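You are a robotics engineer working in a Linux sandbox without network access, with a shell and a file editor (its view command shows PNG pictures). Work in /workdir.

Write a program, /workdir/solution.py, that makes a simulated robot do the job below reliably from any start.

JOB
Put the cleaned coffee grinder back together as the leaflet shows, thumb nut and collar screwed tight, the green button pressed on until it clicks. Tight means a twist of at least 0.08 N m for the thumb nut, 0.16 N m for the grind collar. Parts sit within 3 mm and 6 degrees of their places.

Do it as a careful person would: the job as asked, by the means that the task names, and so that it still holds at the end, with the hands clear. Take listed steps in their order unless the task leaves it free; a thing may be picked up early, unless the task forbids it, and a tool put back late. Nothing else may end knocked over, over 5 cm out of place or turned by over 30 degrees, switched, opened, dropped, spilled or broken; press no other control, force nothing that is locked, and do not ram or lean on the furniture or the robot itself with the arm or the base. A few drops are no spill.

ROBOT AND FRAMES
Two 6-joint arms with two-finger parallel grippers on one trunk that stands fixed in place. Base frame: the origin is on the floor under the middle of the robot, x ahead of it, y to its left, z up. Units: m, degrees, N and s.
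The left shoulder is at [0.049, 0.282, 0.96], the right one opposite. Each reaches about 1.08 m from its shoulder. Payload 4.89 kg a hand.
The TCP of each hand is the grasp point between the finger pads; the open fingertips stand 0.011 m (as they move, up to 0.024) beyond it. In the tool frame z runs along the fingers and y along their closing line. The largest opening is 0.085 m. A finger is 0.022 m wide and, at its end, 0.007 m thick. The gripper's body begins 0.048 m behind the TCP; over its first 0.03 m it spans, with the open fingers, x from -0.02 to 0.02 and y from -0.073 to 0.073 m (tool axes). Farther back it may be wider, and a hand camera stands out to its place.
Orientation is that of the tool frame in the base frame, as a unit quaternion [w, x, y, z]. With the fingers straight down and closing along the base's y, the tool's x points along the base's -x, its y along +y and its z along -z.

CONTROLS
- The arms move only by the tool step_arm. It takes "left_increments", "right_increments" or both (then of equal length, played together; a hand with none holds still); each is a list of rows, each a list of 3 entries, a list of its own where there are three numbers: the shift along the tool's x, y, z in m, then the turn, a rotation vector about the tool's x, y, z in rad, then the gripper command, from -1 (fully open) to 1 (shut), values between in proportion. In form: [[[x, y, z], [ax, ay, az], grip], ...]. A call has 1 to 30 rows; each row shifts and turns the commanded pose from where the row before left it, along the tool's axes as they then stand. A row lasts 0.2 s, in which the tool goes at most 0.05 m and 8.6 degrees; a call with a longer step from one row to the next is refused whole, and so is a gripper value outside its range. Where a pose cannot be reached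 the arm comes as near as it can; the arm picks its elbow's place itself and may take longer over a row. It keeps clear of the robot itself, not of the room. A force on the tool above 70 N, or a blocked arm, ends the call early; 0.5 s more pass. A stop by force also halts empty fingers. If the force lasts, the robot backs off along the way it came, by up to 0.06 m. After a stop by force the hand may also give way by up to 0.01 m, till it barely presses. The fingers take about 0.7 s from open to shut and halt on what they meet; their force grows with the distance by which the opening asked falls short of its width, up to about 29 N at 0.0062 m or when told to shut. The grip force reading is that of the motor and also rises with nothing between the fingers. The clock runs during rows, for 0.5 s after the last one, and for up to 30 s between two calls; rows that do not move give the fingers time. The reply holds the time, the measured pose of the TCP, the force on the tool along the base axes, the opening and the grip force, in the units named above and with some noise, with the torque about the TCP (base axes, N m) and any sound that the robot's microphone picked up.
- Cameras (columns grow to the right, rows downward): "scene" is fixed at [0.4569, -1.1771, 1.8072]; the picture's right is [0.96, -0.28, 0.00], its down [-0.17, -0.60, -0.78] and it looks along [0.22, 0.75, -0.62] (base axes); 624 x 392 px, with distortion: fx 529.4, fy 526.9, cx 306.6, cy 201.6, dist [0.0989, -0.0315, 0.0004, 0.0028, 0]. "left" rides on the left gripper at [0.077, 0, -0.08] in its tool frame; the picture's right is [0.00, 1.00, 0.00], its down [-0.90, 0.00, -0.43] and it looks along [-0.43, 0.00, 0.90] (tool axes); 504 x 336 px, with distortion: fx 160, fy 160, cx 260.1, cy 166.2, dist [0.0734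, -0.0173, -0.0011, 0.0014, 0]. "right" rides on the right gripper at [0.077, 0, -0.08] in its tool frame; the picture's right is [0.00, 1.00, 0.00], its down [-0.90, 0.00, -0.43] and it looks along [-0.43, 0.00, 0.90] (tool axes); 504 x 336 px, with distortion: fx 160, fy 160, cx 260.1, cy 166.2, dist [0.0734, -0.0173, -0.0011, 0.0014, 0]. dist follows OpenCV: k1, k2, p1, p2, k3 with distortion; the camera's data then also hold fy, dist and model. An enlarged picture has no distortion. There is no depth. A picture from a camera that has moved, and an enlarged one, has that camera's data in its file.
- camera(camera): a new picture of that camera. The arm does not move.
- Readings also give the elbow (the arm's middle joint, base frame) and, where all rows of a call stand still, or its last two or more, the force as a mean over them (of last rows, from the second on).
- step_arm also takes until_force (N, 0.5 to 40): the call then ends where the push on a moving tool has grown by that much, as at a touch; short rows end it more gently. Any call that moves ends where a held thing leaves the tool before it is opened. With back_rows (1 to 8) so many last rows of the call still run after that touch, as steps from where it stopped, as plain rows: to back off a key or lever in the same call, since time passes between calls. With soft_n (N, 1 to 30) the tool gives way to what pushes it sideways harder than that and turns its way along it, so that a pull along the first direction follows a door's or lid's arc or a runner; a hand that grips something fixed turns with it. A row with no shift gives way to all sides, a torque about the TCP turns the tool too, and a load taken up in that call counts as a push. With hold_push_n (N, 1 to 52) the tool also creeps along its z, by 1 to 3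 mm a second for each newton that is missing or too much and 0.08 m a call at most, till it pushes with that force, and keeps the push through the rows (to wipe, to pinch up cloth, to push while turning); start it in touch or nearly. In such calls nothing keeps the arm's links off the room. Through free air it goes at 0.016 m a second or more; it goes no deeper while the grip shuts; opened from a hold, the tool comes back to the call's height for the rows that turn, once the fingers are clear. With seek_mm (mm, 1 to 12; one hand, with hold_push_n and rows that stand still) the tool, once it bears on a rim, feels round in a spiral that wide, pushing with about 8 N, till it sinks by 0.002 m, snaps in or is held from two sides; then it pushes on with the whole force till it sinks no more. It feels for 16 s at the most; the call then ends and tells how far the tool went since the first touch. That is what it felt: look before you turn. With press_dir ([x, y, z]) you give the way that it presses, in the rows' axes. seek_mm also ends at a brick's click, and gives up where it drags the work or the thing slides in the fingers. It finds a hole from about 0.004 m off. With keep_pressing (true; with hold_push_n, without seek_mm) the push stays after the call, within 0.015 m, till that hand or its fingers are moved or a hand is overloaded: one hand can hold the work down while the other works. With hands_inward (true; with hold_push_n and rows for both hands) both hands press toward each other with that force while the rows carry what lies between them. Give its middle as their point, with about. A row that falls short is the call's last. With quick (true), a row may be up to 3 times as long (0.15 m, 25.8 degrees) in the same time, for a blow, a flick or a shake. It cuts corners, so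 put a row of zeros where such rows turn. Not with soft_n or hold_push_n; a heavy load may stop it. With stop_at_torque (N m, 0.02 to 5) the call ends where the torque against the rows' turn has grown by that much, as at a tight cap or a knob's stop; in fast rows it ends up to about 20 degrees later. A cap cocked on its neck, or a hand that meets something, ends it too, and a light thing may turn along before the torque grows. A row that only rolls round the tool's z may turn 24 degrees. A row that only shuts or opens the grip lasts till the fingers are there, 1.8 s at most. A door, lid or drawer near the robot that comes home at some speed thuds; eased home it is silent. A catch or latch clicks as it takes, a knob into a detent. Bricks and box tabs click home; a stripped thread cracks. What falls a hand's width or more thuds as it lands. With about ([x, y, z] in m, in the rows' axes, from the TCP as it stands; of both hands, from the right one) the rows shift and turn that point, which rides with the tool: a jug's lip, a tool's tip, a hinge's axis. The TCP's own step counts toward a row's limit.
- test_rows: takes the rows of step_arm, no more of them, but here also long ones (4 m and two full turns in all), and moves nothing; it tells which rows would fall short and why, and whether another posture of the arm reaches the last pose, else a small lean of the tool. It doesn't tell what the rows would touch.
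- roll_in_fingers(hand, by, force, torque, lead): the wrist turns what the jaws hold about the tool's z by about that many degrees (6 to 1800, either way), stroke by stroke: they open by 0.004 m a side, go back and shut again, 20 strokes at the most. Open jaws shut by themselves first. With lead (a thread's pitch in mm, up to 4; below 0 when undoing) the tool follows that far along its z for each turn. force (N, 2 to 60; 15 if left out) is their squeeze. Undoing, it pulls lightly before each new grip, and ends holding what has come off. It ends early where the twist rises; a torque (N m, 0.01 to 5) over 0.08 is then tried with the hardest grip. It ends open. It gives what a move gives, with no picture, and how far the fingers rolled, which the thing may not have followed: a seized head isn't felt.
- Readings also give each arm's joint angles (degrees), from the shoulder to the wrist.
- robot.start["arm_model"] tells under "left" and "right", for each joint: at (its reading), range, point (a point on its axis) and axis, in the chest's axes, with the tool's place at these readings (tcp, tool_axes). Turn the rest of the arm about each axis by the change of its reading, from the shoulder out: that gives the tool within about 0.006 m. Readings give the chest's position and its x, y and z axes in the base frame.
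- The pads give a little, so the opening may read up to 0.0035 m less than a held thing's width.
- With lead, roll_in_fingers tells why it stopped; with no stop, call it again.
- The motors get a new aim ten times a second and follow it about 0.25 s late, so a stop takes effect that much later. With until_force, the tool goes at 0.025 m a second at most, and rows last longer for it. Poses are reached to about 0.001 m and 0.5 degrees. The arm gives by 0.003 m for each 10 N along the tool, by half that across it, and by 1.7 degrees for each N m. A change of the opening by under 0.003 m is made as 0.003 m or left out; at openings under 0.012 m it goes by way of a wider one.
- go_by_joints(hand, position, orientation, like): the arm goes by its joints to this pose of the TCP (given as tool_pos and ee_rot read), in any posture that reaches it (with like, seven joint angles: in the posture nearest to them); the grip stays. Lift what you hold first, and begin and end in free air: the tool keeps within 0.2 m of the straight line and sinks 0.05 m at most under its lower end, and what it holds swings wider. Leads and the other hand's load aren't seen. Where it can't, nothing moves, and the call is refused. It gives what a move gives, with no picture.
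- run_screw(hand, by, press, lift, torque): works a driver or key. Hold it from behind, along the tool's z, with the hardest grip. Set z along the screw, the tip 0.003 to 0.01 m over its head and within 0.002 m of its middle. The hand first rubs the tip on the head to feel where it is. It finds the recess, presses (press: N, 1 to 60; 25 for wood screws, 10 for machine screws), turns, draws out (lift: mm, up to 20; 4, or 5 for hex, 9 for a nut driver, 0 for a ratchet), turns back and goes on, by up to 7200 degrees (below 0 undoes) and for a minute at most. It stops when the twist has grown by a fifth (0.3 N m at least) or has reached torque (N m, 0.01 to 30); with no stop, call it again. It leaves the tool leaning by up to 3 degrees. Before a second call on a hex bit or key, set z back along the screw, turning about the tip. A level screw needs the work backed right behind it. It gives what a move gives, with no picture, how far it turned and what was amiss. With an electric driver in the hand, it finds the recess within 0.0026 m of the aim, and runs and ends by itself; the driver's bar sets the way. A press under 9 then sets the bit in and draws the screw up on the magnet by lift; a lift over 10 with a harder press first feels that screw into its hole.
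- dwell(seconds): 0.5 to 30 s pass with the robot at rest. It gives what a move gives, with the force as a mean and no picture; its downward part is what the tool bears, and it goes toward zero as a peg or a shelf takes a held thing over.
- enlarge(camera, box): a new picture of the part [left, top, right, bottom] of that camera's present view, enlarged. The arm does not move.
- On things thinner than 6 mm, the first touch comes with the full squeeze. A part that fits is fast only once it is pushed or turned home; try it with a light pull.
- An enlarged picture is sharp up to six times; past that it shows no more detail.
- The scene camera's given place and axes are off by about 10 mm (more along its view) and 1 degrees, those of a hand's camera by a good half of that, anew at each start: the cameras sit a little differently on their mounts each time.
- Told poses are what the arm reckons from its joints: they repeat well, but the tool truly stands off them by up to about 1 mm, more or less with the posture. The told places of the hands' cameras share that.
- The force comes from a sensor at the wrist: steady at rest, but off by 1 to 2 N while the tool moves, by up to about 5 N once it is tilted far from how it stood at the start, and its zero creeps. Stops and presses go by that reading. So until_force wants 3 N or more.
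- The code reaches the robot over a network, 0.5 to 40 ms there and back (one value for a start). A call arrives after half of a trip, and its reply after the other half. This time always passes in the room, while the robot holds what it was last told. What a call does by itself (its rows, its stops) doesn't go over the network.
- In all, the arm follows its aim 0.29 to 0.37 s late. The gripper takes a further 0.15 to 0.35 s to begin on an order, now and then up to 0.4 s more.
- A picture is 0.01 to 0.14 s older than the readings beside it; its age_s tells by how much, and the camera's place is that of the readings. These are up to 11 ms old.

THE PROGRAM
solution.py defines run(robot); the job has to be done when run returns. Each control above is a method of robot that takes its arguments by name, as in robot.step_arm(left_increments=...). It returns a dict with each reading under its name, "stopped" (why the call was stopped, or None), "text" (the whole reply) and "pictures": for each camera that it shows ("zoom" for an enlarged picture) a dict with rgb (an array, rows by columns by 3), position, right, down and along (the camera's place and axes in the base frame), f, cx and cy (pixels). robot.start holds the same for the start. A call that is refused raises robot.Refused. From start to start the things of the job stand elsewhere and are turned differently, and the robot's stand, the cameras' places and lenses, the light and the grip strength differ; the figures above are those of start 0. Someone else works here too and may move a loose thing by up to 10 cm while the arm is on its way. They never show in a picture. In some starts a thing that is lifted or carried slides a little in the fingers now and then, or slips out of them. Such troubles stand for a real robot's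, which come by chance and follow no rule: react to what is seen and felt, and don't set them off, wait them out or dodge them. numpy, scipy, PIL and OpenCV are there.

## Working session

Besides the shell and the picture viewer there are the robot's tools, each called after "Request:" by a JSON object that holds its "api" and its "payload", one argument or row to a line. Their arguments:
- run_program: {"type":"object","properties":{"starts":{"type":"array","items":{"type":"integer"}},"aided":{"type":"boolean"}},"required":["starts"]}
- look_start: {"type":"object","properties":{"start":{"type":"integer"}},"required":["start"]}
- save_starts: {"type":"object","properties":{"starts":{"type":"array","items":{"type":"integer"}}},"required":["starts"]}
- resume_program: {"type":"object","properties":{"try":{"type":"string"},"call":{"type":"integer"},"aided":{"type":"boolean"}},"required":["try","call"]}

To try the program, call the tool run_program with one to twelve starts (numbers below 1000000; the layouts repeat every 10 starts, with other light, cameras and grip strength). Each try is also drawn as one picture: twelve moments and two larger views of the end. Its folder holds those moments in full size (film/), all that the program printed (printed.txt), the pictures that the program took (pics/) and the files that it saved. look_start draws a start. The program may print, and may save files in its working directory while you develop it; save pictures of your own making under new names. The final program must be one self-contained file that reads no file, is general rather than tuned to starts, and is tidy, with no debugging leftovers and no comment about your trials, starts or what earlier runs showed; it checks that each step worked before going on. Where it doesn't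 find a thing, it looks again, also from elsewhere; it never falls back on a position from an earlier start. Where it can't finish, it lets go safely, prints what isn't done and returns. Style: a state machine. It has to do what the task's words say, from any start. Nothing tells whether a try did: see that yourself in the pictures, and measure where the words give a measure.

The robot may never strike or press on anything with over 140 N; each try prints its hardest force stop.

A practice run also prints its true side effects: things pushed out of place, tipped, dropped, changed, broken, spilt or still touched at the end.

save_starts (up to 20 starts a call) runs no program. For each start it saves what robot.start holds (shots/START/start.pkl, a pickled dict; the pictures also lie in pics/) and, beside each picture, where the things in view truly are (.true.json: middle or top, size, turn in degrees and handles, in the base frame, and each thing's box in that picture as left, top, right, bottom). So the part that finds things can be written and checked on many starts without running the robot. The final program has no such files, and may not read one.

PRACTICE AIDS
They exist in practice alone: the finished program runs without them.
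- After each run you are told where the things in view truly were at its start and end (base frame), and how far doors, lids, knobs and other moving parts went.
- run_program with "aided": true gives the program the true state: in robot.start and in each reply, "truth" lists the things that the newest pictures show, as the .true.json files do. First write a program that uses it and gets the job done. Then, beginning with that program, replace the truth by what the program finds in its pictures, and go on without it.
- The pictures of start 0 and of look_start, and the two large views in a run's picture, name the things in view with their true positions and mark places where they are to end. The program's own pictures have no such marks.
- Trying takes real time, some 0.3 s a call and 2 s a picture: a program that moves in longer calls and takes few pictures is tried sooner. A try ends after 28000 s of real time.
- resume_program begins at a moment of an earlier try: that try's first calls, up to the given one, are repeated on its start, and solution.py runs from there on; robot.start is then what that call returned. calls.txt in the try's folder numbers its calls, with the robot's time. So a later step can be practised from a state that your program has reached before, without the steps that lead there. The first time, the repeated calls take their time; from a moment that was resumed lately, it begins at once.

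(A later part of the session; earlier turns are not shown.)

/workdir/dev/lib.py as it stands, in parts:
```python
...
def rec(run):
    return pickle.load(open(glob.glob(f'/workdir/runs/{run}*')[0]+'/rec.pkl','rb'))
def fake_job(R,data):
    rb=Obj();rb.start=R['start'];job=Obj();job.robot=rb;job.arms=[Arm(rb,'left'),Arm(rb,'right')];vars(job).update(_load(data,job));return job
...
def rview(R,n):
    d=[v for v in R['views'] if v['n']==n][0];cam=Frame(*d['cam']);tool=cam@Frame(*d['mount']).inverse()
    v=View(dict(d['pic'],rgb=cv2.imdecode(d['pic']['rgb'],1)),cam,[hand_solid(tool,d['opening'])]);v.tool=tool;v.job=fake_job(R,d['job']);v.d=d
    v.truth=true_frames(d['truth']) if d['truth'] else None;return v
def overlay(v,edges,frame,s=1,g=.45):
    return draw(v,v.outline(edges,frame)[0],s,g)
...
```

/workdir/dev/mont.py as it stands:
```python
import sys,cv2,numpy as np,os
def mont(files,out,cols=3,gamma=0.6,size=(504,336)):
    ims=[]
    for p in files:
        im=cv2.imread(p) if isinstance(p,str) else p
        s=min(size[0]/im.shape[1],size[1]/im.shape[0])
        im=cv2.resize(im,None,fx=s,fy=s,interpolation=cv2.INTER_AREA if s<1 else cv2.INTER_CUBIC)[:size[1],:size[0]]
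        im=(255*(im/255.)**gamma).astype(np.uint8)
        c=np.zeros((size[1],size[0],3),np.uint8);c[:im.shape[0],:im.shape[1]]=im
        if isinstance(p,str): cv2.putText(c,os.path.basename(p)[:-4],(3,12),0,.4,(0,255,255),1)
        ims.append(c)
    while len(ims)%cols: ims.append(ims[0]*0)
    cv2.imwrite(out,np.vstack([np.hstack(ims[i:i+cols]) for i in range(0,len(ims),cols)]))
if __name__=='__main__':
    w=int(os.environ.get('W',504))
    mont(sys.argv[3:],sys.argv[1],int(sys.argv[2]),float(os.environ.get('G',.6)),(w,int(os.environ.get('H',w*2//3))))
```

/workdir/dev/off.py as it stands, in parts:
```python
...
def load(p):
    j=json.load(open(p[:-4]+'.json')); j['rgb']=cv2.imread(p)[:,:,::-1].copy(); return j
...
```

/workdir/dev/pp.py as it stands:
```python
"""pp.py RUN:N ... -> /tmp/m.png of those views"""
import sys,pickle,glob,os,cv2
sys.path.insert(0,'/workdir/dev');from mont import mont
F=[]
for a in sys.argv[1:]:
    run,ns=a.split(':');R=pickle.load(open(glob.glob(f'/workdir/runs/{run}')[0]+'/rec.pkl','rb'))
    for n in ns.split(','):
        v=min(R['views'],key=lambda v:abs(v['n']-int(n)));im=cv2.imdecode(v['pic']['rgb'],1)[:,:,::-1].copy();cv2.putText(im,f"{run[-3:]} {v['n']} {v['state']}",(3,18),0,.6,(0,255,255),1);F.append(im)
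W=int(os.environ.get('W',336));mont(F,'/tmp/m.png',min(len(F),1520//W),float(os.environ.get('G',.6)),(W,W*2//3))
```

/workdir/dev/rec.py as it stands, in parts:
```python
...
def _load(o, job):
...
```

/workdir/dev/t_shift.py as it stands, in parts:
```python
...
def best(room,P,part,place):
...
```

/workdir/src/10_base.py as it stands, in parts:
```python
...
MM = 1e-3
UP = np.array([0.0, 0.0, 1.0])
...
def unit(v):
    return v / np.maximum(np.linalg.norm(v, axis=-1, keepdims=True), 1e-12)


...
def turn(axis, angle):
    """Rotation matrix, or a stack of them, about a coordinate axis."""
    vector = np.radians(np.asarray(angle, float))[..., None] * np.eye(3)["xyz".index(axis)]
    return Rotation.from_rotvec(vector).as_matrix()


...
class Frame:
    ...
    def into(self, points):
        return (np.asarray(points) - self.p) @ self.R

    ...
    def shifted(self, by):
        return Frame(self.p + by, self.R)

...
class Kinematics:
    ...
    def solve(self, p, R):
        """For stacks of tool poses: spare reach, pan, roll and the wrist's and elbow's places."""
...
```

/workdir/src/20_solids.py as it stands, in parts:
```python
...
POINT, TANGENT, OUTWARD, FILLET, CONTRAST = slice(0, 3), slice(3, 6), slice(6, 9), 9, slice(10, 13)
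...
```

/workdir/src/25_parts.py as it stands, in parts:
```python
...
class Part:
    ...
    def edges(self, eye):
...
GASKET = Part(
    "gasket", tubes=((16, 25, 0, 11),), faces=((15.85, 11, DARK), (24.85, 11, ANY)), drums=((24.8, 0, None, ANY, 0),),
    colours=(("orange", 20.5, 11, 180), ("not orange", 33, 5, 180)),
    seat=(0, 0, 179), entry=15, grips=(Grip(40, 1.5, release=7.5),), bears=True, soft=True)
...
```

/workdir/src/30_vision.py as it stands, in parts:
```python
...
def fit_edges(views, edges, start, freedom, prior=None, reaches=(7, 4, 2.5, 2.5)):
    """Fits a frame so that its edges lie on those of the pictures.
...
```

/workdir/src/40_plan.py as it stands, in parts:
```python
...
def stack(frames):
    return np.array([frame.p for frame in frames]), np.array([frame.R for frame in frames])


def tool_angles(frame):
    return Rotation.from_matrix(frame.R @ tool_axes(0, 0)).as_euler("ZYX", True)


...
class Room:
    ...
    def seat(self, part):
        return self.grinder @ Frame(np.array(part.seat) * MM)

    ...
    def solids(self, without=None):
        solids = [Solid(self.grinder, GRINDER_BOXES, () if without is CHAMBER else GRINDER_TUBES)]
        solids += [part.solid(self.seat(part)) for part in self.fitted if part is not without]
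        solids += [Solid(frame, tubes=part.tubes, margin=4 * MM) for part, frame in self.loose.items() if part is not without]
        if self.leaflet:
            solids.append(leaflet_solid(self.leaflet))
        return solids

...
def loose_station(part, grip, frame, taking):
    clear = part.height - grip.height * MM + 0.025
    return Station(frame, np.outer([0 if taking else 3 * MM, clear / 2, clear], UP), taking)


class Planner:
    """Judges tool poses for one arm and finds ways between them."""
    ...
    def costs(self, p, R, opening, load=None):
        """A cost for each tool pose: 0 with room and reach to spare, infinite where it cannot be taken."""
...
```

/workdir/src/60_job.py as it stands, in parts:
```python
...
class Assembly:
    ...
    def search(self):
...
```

View /tmp/m.png

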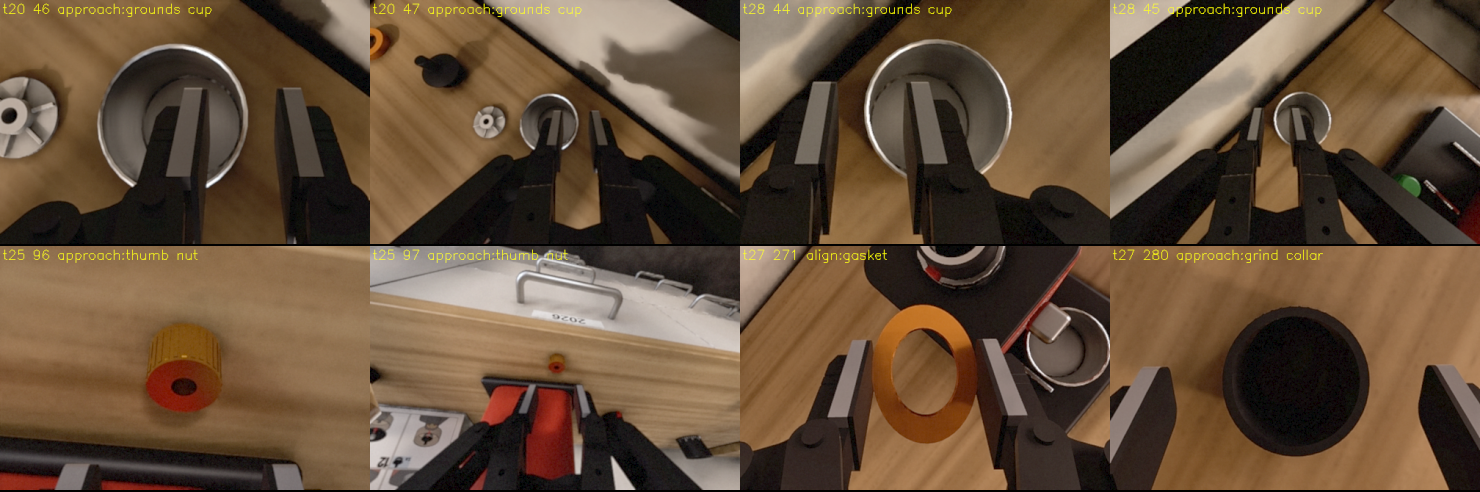

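```bash
cd /workdir/dev; cat >> lib.py <<'EOF'
def saved(run,state,key,k=0):
    R=rec(run);S=[s for s in R['saves'] if s[0]==state and (str(key) in s[1] or key==s[4])][k];job=fake_job(R,S[2])
    for arm,a in zip(job.arms,S[3]): vars(arm).update(_load(a,job))
    return job
def tool_of(r,h): return Frame(np.array(r[h+'_tool_pos']),Rotation.from_quat(np.roll(r[h+'_ee_rot'],-1)).as_matrix())
def trace(run,a,b,name,h):
    for e in rec(run)['log']:
        r=e['reply']
        if a<=e['n']<=b and h+'_tool_pos' in r:
            t=[t for t in r.get('truth') or [] if t['name']==name];T=tool_of(r,h)
            print(e['n'],e['state'][:8],T.p/MM,tool_angles(T).round(),r[h+'_grip_width'],r[h+'_grasp_force'],r[h+'_wrist_force'],*((T.into(t[0]['centre'])/MM,t[0]['tilt'],t[0]['foot_top_z']) if t else ()))
EOF
cat > /tmp/t.py <<'EOF'
import sys;sys.path.insert(0,'/workdir/dev')
from lib import *
trace('019_start27',261,277,'gasket','left');trace('019_start29',129,132,'cone burr','left');trace('019_start21',96,100,'paddle wheel','left')
for run,k in (('019_start22','gasket'),('019_start26','paddle')):
    job=saved(run,'approach',k);m=job.move;room=job.room;P=Planner(m.arm,room);f=room.loose[job.part]
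    goal=(f@m.grasp).shifted(loose_station(job.part,m.grip,f,True).track[-1]);s=m.arm.pose
    print(run,s.p,tool_angles(s),goal.p,tool_angles(goal),P.costs(*stack([s,goal]),m.grip.wide),P.kinematics.solve(*stack([s,goal]))[:3])
    back=unit((P.kinematics.base-goal.p)*(1,1,0))
    for z in (0,.02,.04,.07,.1,.15,.2,.3): print(z,P.costs(*stack([goal.shifted(z*UP+b*back) for b in (0,.01,.02,.04,.06,.09,.13,.22)]),m.grip.wide))
EOF
python3 /tmp/t.py
```

```text
261 grasp:ga [997.9   7.  846.6] [142.  40.  -0.] 0.0567 0.0 [1.5, 0.3, 0.1] [-5.48  0.48 20.98] 0 [0.822, 0.833]
262 grasp:ga [998.    6.9 847.4] [142.  40.  -0.] 0.0393 2.3 [1.3, 0.6, -0.6] [-4.87 -0.09 21.25] 0 [0.822, 0.833]
263 grasp:ga [997.8   7.  881.7] [142.  40.  -0.] 0.0393 2.5 [1.3, 0.1, -0.9] [-4.9  -0.13 21.62] 0 [0.857, 0.868]
264 carry:ga [ 802.7  -31.2 1053.2] [129.  40.   0.] 0.0393 2.3 [1.7, 0.4, -0.6] [-5.4   0.08 21.9 ] 0 [1.028, 1.039]
268 carry:ga [ 798.1  -37.9 1053.4] [129.  37. -20.] 0.0393 2.3 [1.5, 1.1, -1.2] [-5.43 -0.39 21.61] 16 [1.019, 1.049]
272 align:ga [ 845.8  -88.1 1052.5] [129.  37. -20.] 0.0393 2.0 [1.0, 1.0, -0.7] [-4.31 -0.1  21.28] 16 [1.019, 1.048]
273 seat:gas [ 846.8  -88.5 1045.3] [128.  37. -21.] 0.0393 2.2 [1.3, 0.7, 0.0] [-5.09 -0.06 21.78] 16 [1.011, 1.041]
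274 seat:gas [ 846.6  -88.5 1035.6] [129.  37. -20.] 0.0459 23.7 [1.0, -0.9, 2.7] [-5.08  0.08 20.75] 16 [1.003, 1.032]
275 release: [ 847.   -87.7 1033.2] [129.  37. -20.] 0.0495 0.1 [1.1, 1.0, -1.0] [-7.95 -0.86 26.28] 9 [0.999, 1.019]
276 release: [ 847.1  -87.7 1053.1] [129.  37. -20.] 0.0495 0.1 [1.0, 1.2, -0.9] [-20.07   4.66  41.07] 9 [0.999, 1.019]
129 grasp:co [717.6 485.8 846.9] [-52.   0.  -0.] 0.0423 0.0 [-0.9, 0.1, 0.1] [ 0.5  -0.34 15.9 ] 0 [0.822, 0.84]
130 grasp:co [717.6 485.8 847. ] [-52.   0.  -0.] 0.0267 35.8 [-1.1, 0.4, 0.1] [ 0.5  -0.34 16.  ] 0 [0.822, 0.84]
131 grasp:co [717.5 485.6 884.5] [-52.   0.  -0.] 0.0 26.2 [0.2, 0.2, -0.3] [ 0.53 -0.1  53.5 ] 0 [0.822, 0.84]
96 align:pa [ 827.1  -56.8 1048.1] [124.  20.  -0.] 0.0407 32.2 [-0.8, 0.1, 0.1] [-4.22  0.53 18.77] 0 [1.023, 1.035]
97 seat:pad [ 826.3  -57.5 1040. ] [124.  20.  -0.] 0.0407 32.7 [-0.2, 0.3, -0.2] [-3.7   0.04 18.88] 0 [1.015, 1.027]
98 seat:pad [ 826.8  -56.8 1017.8] [124.  20.   0.] 0.0403 32.1 [-0.4, 0.0, -0.6] [-4.11  0.18 18.52] 0 [0.993, 1.005]
99 seat:pad [ 825.6  -55.8 1012.7] [124.  20.   0.] 0.018 1.0 [0.1, 0.2, -0.2] [-7.4   0.35 34.24] 0 [0.972, 0.984]
019_start22 [ 0.85 -0.05  1.06] [-178.14   30.03   -0.57] [0.99 0.02 0.88] [127.5  40.    0. ] [0.   1.02] (array([0.04, 0.03]), array([-26.09,  -9.75]), array([-155.26,  144.7 ]))
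0 [1.02 1.48  inf 1.   0.07 0.   0.   0.  ]
0.02 [1.11 1.48  inf 1.   0.07 0.   0.   0.  ]
0.04 [1.25 1.5   inf 1.   0.07 0.   0.   0.  ]
0.07 [1.07 0.94 1.02 0.4  0.   0.   0.   0.  ]
0.1 [1.39 0.41 0.01 0.   0.   0.   0.   0.  ]
0.15 [ inf 1.58 0.53 0.   0.   0.   0.   0.  ]
0.2 [ inf  inf 2.27 0.22 0.   0.   0.   0.  ]
0.3 [ inf  inf  inf  inf 2.37 0.01 0.   0.  ]
019_start26 [ 0.48 -0.5   1.2 ] [-14.95   0.04   0.34] [0.96 0.02 0.88] [ 15. -30.   0.] [0.   1.38] (array([0.25, 0.03]), array([-29.26,  18.69]), array([14.32, -3.19]))
0 [1.38 1.88  inf  inf  inf  inf  inf  inf]
0.02 [1.59 1.95  inf  inf  inf  inf 0.95 0.82]
0.04 [1.89 1.95  inf  inf  inf 1.24 0.45 0.  ]
0.07 [2.45 1.55 1.26 1.9   inf 0.01 0.03 0.  ]
0.1 [2.93 1.56 0.8  0.69 0.05 0.   0.   0.  ]
0.15 [ inf  inf 1.71 0.07 0.   0.   0.   0.  ]
0.2 [ inf  inf  inf 1.31 0.02 0.   0.   0.  ]
0.3 [ inf  inf  inf  inf  inf 0.86 0.   0.  ]
```

```bash
cd /workdir; cat > dev/stats.py <<'EOF'
"""stats.py GLOB : per-part ranges of what the logs print"""
import sys,glob,re,numpy as np,collections
np.set_printoptions(precision=1,suppress=True,linewidth=200)
D=collections.defaultdict(list)
for g in sys.argv[1:]:
  for f in sorted(glob.glob(f'/workdir/runs/{g}/log.txt')):
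    part='green'
    for l in open(f):
        m=re.search(r'==== (\w+)',l)
        if m: part=m[1]
        for k in ('sits','in hand',' grinder','seen',' down'):
            m=re.search(k+r' (\[.*)',l)
            if m: D[k,part].append([float(x) for x in re.findall(r'-?\d+\.?\d*(?:e-?\d+)?',m[1])][:3 if k==' down' else 5])
for k in ('sits','in hand',' grinder','seen',' down'):
    print('##',k)
    for (kk,p),v in D.items():
        if kk==k:
            v=np.array(v);v=v[:,3:4] if k=='seen' else v;print(f'{p:8s}{len(v):3d}',*[f'{a:.2g}..{b:.2g}' for a,b in zip(v.min(0),v.max(0))],sep=' | ')
EOF
python3 dev/stats.py '019*'; tail -n 42 runs/019_start24/log.txt | cut -c1-170
```

```text
## sits
green    10 | -0.91..1.1 | -0.58..2 | -3.2..2.2 | 0.2..10 | 0.61..0.96
grounds   8 | -2.8..1.7 | -0.52..3 | -3.5..3.8 | 0.7..3.2 | 0.25..0.81
paddle    6 | -0.59..0.44 | -0.88..0.6 | 0.76..2.8 | 0.3..0.7 | 0.87..0.95
cone      5 | -1..0.63 | -0.49..0.14 | 0.87..3.7 | 0.3..1.4 | 0.73..0.94
thumb     4 | -0.13..0.12 | -0.07..0.13 | 0.47..1.1 | 0.1..0.5 | 0.9..0.97
ring      4 | -1..0.17 | -0.3..0.17 | 0.47..0.75 | 0.2..1.5 | 0.78..0.87
gasket    3 | -1.7..0.07 | -1.3..-0.04 | 0.53..3.5 | 0.1..8.9 | 0.93..0.98
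grind     2 | -0.2..0.41 | -0.39..0.13 | 0.1..0.72 | 0.9..1.1 | 0.65..0.69
bean      2 | -0.28..0.44 | -0.01..0.85 | 0.2..0.99 | 0.2..0.3 | 0.9..0.91
finger    2 | 0.13..0.92 | -0.35..-0.12 | -2..-0.85 | 0.1..1.3 | 0.61..0.63
hopper    2 | -0.58..1.2 | -0.74..0.02 | 0.03..0.16 | 0.5..0.6 | 0.93..0.94
## in hand
green    21 | -1.6..1 | -0.29..0.61 | -1.6..1.6 | 0..6.9 | 0.75..1
grounds  11 | -1.7..0.76 | -4.9..0.24 | -1.2..0.37 | 0..5.2 | 0.66..0.83
paddle    7 | -1.5..0.79 | -0.48..0.77 | -0.41..1.4 | 0..2.9 | 0.78..0.93
cone      5 | -0.15..0.49 | -0.31..0.36 | -0.84..0 | 0..0 | 0.61..0.97
thumb     4 | -0.01..1.2 | 0.03..0.49 | -1.4..-0.32 | 0..0 | 0.73..1
ring      4 | -0.99..0.15 | -0.63..0.62 | -0.29..0.19 | 0..1.9 | 0.77..0.93
gasket    4 | -0.23..0.84 | -0.66..0.94 | -0.52..0.31 | 0..16 | 0.57..0.85
grind     2 | -0.45..-0.36 | -0.87..0.09 | -0.13..0.21 | 0..0 | 0.66..0.7
bean      3 | -1.2..0.06 | -0.05..0.31 | 0.14..13 | 0..0 | 0.7..0.84
finger    2 | -0.09..0.96 | -0.72..-0.47 | -0.1..1 | 0..2.9 | 0.58..0.69
hopper    2 | -0.73..-0.61 | -0.37..-0.27 | 0.74..1.4 | 0..1.8 | 0.87..0.91
##  grinder
green    21 | -1.2..0.88 | -2.4..0.69 | -0.48..1 | -0.72..0.6 | 0.53..0.84
grounds  10 | -0.29..1.2 | -0.15..1.9 | -0.85..0.74 | -1.1..0.67 | 0.45..0.84
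paddle    7 | -1.3..0.58 | -1.5..0.38 | -0.72..-0.03 | -0.57..0.46 | 0.82..0.94
cone      5 | -0.24..0.43 | -0.11..0.32 | -0.32..0.11 | -0.17..-0.01 | 0.79..0.87
thumb     8 | -1.6..1.4 | -0.62..0.56 | -0.56..0.68 | -0.11..0.33 | 0.79..0.88
ring      4 | -0.37..0.58 | -1.1..0.49 | -0.22..-0.08 | -0.43..0.13 | 0.8..0.85
gasket    4 | -0.37..0.73 | -0.3..-0.1 | -0.3..1.1 | -0.2..0.14 | 0.63..0.77
grind     5 | -0.81..3 | -0.1..1.8 | -1.2..1.2 | -0.43..0.53 | 0.36..0.85
bean      3 | -0.61..0.67 | -0.14..0.22 | -0.63..0.3 | -0.02..0.41 | 0.65..0.79
finger    2 | 0.09..0.1 | -0.15..0.76 | 0.61..0.78 | -0.19..0.22 | 0.81..0.82
hopper    2 | -0.52..-0.48 | -0.33..-0.14 | -0.48..0.14 | -1.1..-0.94 | 0.84..0.92
## seen
green    10 | 0.85..0.96
grounds   9 | 0.67..0.81
paddle    7 | 0.77..0.95
cone      6 | 0.84..0.96
thumb     4 | 0.77..0.97
ring      8 | 0.93..1
gasket    3 | 0.91..0.97
grind     3 | 0.85..0.9
bean      2 | 0.87..0.94
finger    2 | 0.64..0.65
hopper    2 | 0.85..0.88
##  down
green    12 | -1.1..0.84 | -0.92..0.49 | 0.27..7.5
grounds   8 | -0.7..32 | -0.68..1.3 | -0.16..2.9
paddle    7 | -0.94..0.36 | -0.25..0.72 | 17..26
cone      5 | -0.71..0.4 | -0.23..0.42 | 3.5..10
thumb     4 | -1.1..0.15 | -0.76..0.45 | 6.9..8.2
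ring      4 | -0.33..0.31 | -0.53..0.16 | -0.41..0.7
gasket    3 | -0.21..-0.06 | -0.27..0.24 | 7.1..9.7
grind     2 | -0.22..-0.09 | -0.25..0.34 | 3.7..3.8
bean      2 | -0.25..0.63 | 0.12..0.39 | -0.29..0.73
finger    2 | -0.52..-0.04 | -0.2..0.22 | -0.02..0.14
hopper    2 | -0.02..0.48 | -0.64..0.22 | -0.4..0.45
[250] grasp  width 0.0596 [0.38 0.37 1.06] [0.25 0.16 1.05]
[253] carry [254] align  grinder [ 0.36 -0.    0.13] 0.03 0.79
 in hand [-0.36  0.09 -0.13] 0.0 0.7
[258] seat    [260] stop: row 24 (left hand): touch
 down [-0.22 -0.25  3.71] [-0.2  0.5  0.4]
[260] release [262] screw  stroke left 25 [15.77  0.    0.  ]
 grinder [ 0.    0.22 -0.54] 0.06 0.85
 turned 180 [-9.4  5.4  1.1] 0.04 0.0588
 turned 360 [ 5.4  2.1 -0.1] 0.03 0.0588
 turned 539 [ 0.8 -0.9 -0.4] 0.04 0.0588
   [282] stop: row 16 (left hand): the torque grew by the amount asked
 turned 709 [-1.5 -0.9 -0.4] -0.25 0.0588
0.25 0.24 0.25 0.27 0.29 0.29 0.3 0.3 0.3 0.28 0.28 0.28 0.28 0.61 [307] check  sits [-0.2   0.13  0.72] 1.1 0.65
    truth xy [-0.31  0.62] z [150. 200.] tilt 0 yaw 132 body [0.793, 0.203] -82.0
[308] plan ==== bean hopper left [30.  0.  0.] 3 0.02 None
[308] approach  seen [0.97 0.95 0.  ] 0.94 0.0
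[311] grasp  width 0.0039 [ 0.84 -0.02  0.78] [ 0.51 -0.07  0.13]
[314] carry [315] align  grinder [ 0.42  0.22 -0.63] -0.02 0.73
 in hand [-1.17 -0.05  0.14] 0.0 0.83
[319] seat    [321] stop: row 10 (left hand): touch
 down [-0.25  0.39  0.73] [ 0.4 -0.8 -0.6]
[321] release [323] check  sits [-0.28  0.85  0.99] 0.2 0.91
    truth xy [-0.31  0.62] z [190. 275.] tilt 0 yaw 19 body [0.793, 0.203] -82.0
[324] plan ==== finger guard left [135.  10.   0.] 14 0.74 None
[324] approach  seen [0.87 0.24 0.  ] 0.64 0.0
[327] grasp  width 0.0137 [ 0.02 -0.16  0.35] [0.42 0.28 0.24]
[330] carry [331] align  grinder [ 0.09 -0.15  0.78] -0.19 0.81
 in hand [ 0.96 -0.72  1.03] 2.9 0.69
[335] seat    [337] stop: row 22 (left hand): touch
 down [-0.04  0.22  0.14] [ 0.1 -0.2  0.6]
[337] release [339] check  sits [ 0.92 -0.12 -0.85] 0.1 0.63
    truth xy [-0.31  0.62] z [197. 252.] tilt 0 yaw -133 body [0.793, 0.203] -82.0
[340] plan ==== hopper lid left [-172.5   10.     0. ] 21 0.09 None
[340] approach  seen [0.05 1.13 0.  ] 0.85 0.0
[344] grasp  width 0.0216 [0.33 0.4  0.09] [ 0.18  0.04 -0.18]
[347] carry [348] align  grinder [-0.52 -0.14  0.14] -0.94 0.92
 in hand [-0.61 -0.27  1.38] 1.8 0.91
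[352] seat    [354] stop: row 9 (left hand): touch
 down [ 0.48 -0.64 -0.4 ] [0.4 0.5 0.9]
[354] release [356] check  sits [ 1.19 -0.74  0.16] 0.5 0.94
    truth xy [ 0.54 -0.51] z [268. 297.] tilt 0 yaw 17 body [0.793, 0.203] -82.0
[357] plan [357] finish 
```

```bash
cd /workdir; grep -h -A12 "==== bean" runs/019_start23/log.txt | cut -c1-150 | head -8; for s in 20 21 22 23 25 26 27 28 29; do echo "# $s"; awk '/==== green/{f=1} /==== paddle/{f=0} f' runs/019_start$s/log.txt | grep -E "in hand|sits|truth|sought|heard|ALIGN|SEAT|====" | sed -e 's/body.*//' -e 's/.*check//' -e 's/.*plan ====//' -e 's/  */ /g' | uniq | head -14| tr '\n' ';' ; echo; done
```

```text
[284] plan ==== bean hopper right [37.5  0.   0. ] 3 0.01 None
[284] approach  seen [0.56 0.07 0.  ] 0.87 0.0
[287] grasp  width 0.004 [-0.2  -0.85  1.1 ] [0.51 0.3  0.88]
[290] carry [291] align  grinder [ 0.67 -0.14  0.15] 0.41 0.65
 in hand [-0.16  0.31 12.73] 0.0 0.84
[294] carry [295] align  grinder [-0.61 -0.05  0.3 ] -0.01 0.79
 in hand [0.06 0.26 0.26] 0.0 0.7
[299] seat    [301] stop: row 10 (right hand): touch
# 20
 green button left [75. 10. -0.] 22 0.35 None; in hand [ 0.1 -0.29 -0.89] 0.0 0.98; [39] >> heard: snap; sits [ 0.24 2.05 -0.06] 10.3 0.86; truth xy [121.8 52.44] z [14. 29.] tilt 0 yaw -24 ; grounds cup right [-135. 40. 0.] 4 5.49 None; grounds cup right [-135. 40. 0.] 4 5.44 None; grounds cup right [-157.5 40. 0. ] 4 4.71 None; grounds cup right [-135. 40. 0.] 4 5.44 None; grounds cup right [-135. 40. 0.] 4 5.49 None; grounds cup right [-135. 40. 0.] 4 5.54 None; grounds cup right [-157.5 40. 0. ] 4 4.73 None;
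# 21
 green button left [-105. 10. 0.] 22 0.08 None; in hand [-0.46 -0.05 -0.07] 6.8 0.81; in hand [ 0.71 0.01 -1.55] 4.4 0.78; in hand [ 0.73 0.05 -1.11] 1.9 0.78; sought [-0.44 -1.04 5.74] [-0.02 1.41 5.33]; in hand [-0.63 -0.01 0.67] 0.0 0.81; sought [ 0.77 -3.79 3.39] [-0.15 -0.72 4.92]; [60] >> heard: snap; sits [ 0.88 -0.58 -3.22] 5.0 0.61; truth xy [120.37 52.28] z [14. 29.] tilt 0 yaw 91 ; grounds cup left [-165. 30. 0.] 55 1.17 None; in hand [-1.7 -4.92 -1.23] 5.2 0.71; in hand [-0.02 0. 0.07] 0.0 0.73; sits [-1.65 -0.52 -3.55] 1.9 0.34;
# 22
 green button left [-112.5 10. 0. ] 22 0.1 None; in hand [-0.01 -0.06 -0.34] 6.7 0.79; in hand [ 0.13 0.13 -0.6 ] 6.9 0.83; in hand [ 1.01 0.05 -1.26] 4.1 0.98; in hand [-0.02 -0. 0.03] 0.0 0.96; sought [-1.72 0.87 4.33] [ 0.7 -0.84 5.87]; in hand [-1.56 0.04 1.55] 0.0 0.98; [61] >> heard: snap; sits [-0.58 0.12 1.66] 1.1 0.81; truth xy [120.75 52.24] z [14. 29.] tilt 0 yaw 62 ; grounds cup left [-157.5 30. 0. ] 55 1.18 None; in hand [ 0.76 -2.76 0.37] 3.1 0.81; in hand [-0.02 0. -0.01] 0.0 0.79; sits [ 0.1 1.05 -0.13] 1.4 0.25;
# 23
 green button left [-112.5 10. 0. ] 22 0.08 None; in hand [-0.19 0.06 -0.02] 6.2 0.75; in hand [ 0.28 0.02 -0.8 ] 3.0 0.77; [43] >> heard: snap; sits [-0.82 -0.42 0.96] 0.2 0.85; truth xy [120.45 52.71] z [14. 29.] tilt 0 yaw 123 ; grounds cup left [-157.5 20. 0. ] 55 0.63 None; in hand [0.21 0.22 0.08] 0.0 0.83; sits [-1.34 1.25 1.21] 1.1 0.63; truth xy [85.26 1.31] z [14. 84.] tilt 0 yaw -42 ;
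# 25
 green button right [105. 0. 0.] 22 0.42 None; in hand [ 0.36 0.04 -0.35] 0.0 0.85; [39] >> heard: snap; sits [ 1.13 -0.57 2.23] 0.7 0.89; truth xy [121.44 52.85] z [14. 29.] tilt 0 yaw 159 ; grounds cup right [ 22.5 -10. 0. ] 55 1.63 None; in hand [-0.07 -0.28 -0.25] 0.0 0.66; sits [1.73 0.52 1.75] 0.7 0.76; truth xy [86.25 1.45] z [14. 84.] tilt 0 yaw 156 ;
# 26
 green button left [-75. 10. 0.] 22 0.09 None; in hand [ 0.46 0.03 -0.41] 0.0 0.97; [64] >> heard: snap; sits [-0.87 -0.18 1.37] 0.5 0.88; truth xy [120.43 53.12] z [14. 29.] tilt 0 yaw -73 ; grounds cup left [-135. 20. 0.] 55 0.61 None; in hand [-0.05 -0.29 -0.23] 0.0 0.74; sits [-1.73 1.91 1.39] 2.0 0.66; truth xy [85.16 1.34] z [14. 84.] tilt 0 yaw 103 ;
# 27
 green button right [-97.5 10. 0. ] 22 0.08 None; in hand [-0.33 0.38 -0.45] 1.7 0.98; [39] >> heard: snap; sits [-0.91 -0.41 1.24] 1.2 0.72; truth xy [120.29 53.09] z [14. 29.] tilt 0 yaw 101 ; grounds cup left [150. 20. 0.] 55 0.64 None; in hand [ 0.12 -0.72 -0.48] 0.0 0.76; sits [-1.94 0.53 1.53] 2.1 0.78; truth xy [85.7 0.86] z [14. 84.] tilt 0 yaw -121 ;
# 28
 green button left [120. 10. 0.] 22 0.14 None; in hand [-0.7 0.05 0.38] 0.0 1.0; [38] >> heard: snap; sits [-0.18 -0.54 0.84] 0.3 0.96; truth xy [120.86 51.83] z [14. 29.] tilt 0 yaw 99 ; grounds cup left [142.5 40. -0. ] 4 4.83 None; grounds cup left [172.5 0. 0. ] 55 2.11 None; grounds cup left [150. 40. 0.] 4 4.84 None; grounds cup left [142.5 40. -0. ] 4 4.83 None;
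# 29
 green button right [-112.5 30. 0. ] 22 2.16 None; in hand [-0.95 0.55 -0.9 ] 6.2 0.75; in hand [-0.28 0.61 -0.5 ] 3.8 0.87; in hand [-0.3 0.31 -0.14] 1.9 0.82; sought [ 1.19 -0.91 3.04] [-4.39 -1.9 5.63]; [73] >> heard: snap; sits [-0.26 0.11 1.88] 2.1 0.78; truth xy [120.63 51.43] z [14. 29.] tilt 0 yaw 37 ; grounds cup left [0. 0. 0.] 55 5.88 [ 0.68 -0.03 0.82];[83] carry [84] set_down in hand [ 0.15 -0.15 -0.13] 0.0 0.75; grounds cup right [-75. 20. -0.] 55 1.87 None; in hand [ 0.55 0.24 -0.74] 0.0 0.78; sits [-2.76 2.99 3.81] 3.2 0.81; truth xy [85.22 -0.71] z [14. 84.] tilt 0 yaw 0 ;
```

```bash
cd /workdir/dev; cat >> lib.py <<'EOF'
def views_of(pat,state,last=True):
    """yield (run, view) for the last view of each visit of a state"""
    import re
    for d in sorted(glob.glob(f'/workdir/runs/{pat}')):
        R=pickle.load(open(d+'/rec.pkl','rb'));V=R['views']
        for a,b in zip(V,V[1:]+[None]):
            if re.search(state,a['state']) and not (last and b and b['n']==a['n']+1 and b['state']==a['state']):
                v=rview(R,a['n']);v.tag=f"{d.split('start')[-1]}:{a['n']}";yield v
def label(im,t):
    cv2.putText(im,t,(3,18),0,.6,(0,255,255),1);return im
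def show(F,W=300): mont(F,'/tmp/m.png',min(len(F),1520//W),1,(W,W*2//3))
EOF
cat > /tmp/t.py <<'EOF'
import sys;sys.path.insert(0,'/workdir/dev')
from lib import *
F=[];seen=set()
for v in views_of('019*2[1239]','align:g(reen|round)'):
    k=v.tag[:2],v.job.part.name
    if k in seen: continue
    seen.add(k);F.append(label(overlay(v,v.job.part.edges,v.tool@v.job.load.frame),v.tag))
for v in views_of('019*2[0129]','check:g(reen|round)'):
    v.blockers+=v.job.room.solids(v.job.part);F.append(label(overlay(v,v.job.part.edges,v.job.room.seat(v.job.part)),v.tag))
show(F,376)
EOF
python3 /tmp/t.py
```

```text
(no output)
```

View /tmp/m.png

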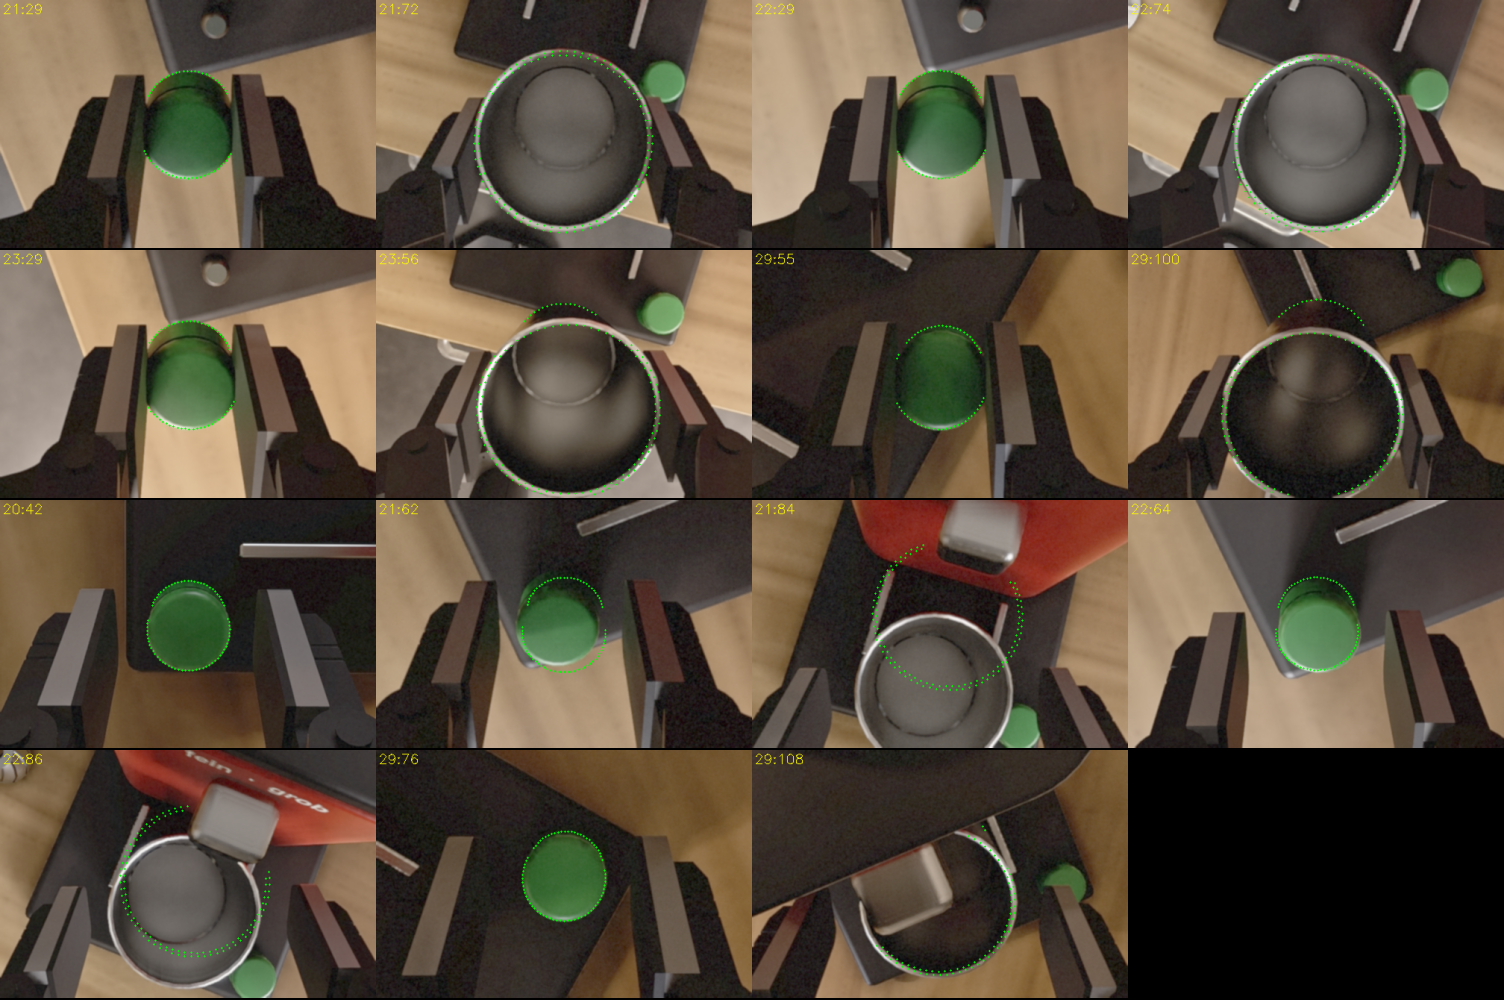

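```bash
cd /workdir/dev
cat > /tmp/t.py <<'EOF'
import sys;sys.path.insert(0,'/workdir/dev')
from lib import *
V=list(views_of('017*','.',False))+list(views_of('019*','align:gasket'))
for v in V:
    T=v.truth['gasket'];f=Frame(T.p,turn('z',tool_angles(v.tool)[0]));best=[]
    for sx in np.arange(1,1.2,.02):
      for sy in (v.d['opening']/.05)+np.arange(-.02,.07,.02):
        def E(eye):
            r=GASKET.edges(eye);r[:,POINT]*=(sx,sy,1);return r
        g,q=fit_edges([v],E,f,(2,2,0.1,0,0,0));best.append((round(q,2),round(sx,2),round(sy,2),(g.p-f.p)/MM))
    print(v.tag,v.d['opening'],*max(best,key=lambda b:b[0]))
EOF
python3 /tmp/t.py
```

```text
23:217 0.0388 0.76 1.0 0.8 [-0.08 -0.26 -0.02]
24:241 0.0403 0.81 1.0 0.83 [0.69 0.67 0.04]
27:267 0.0393 0.61 1.0 0.81 [ 0.15  0.27 -0.  ]
27:271 0.0393 0.33 1.04 0.79 [-0.96  0.82  0.04]
```

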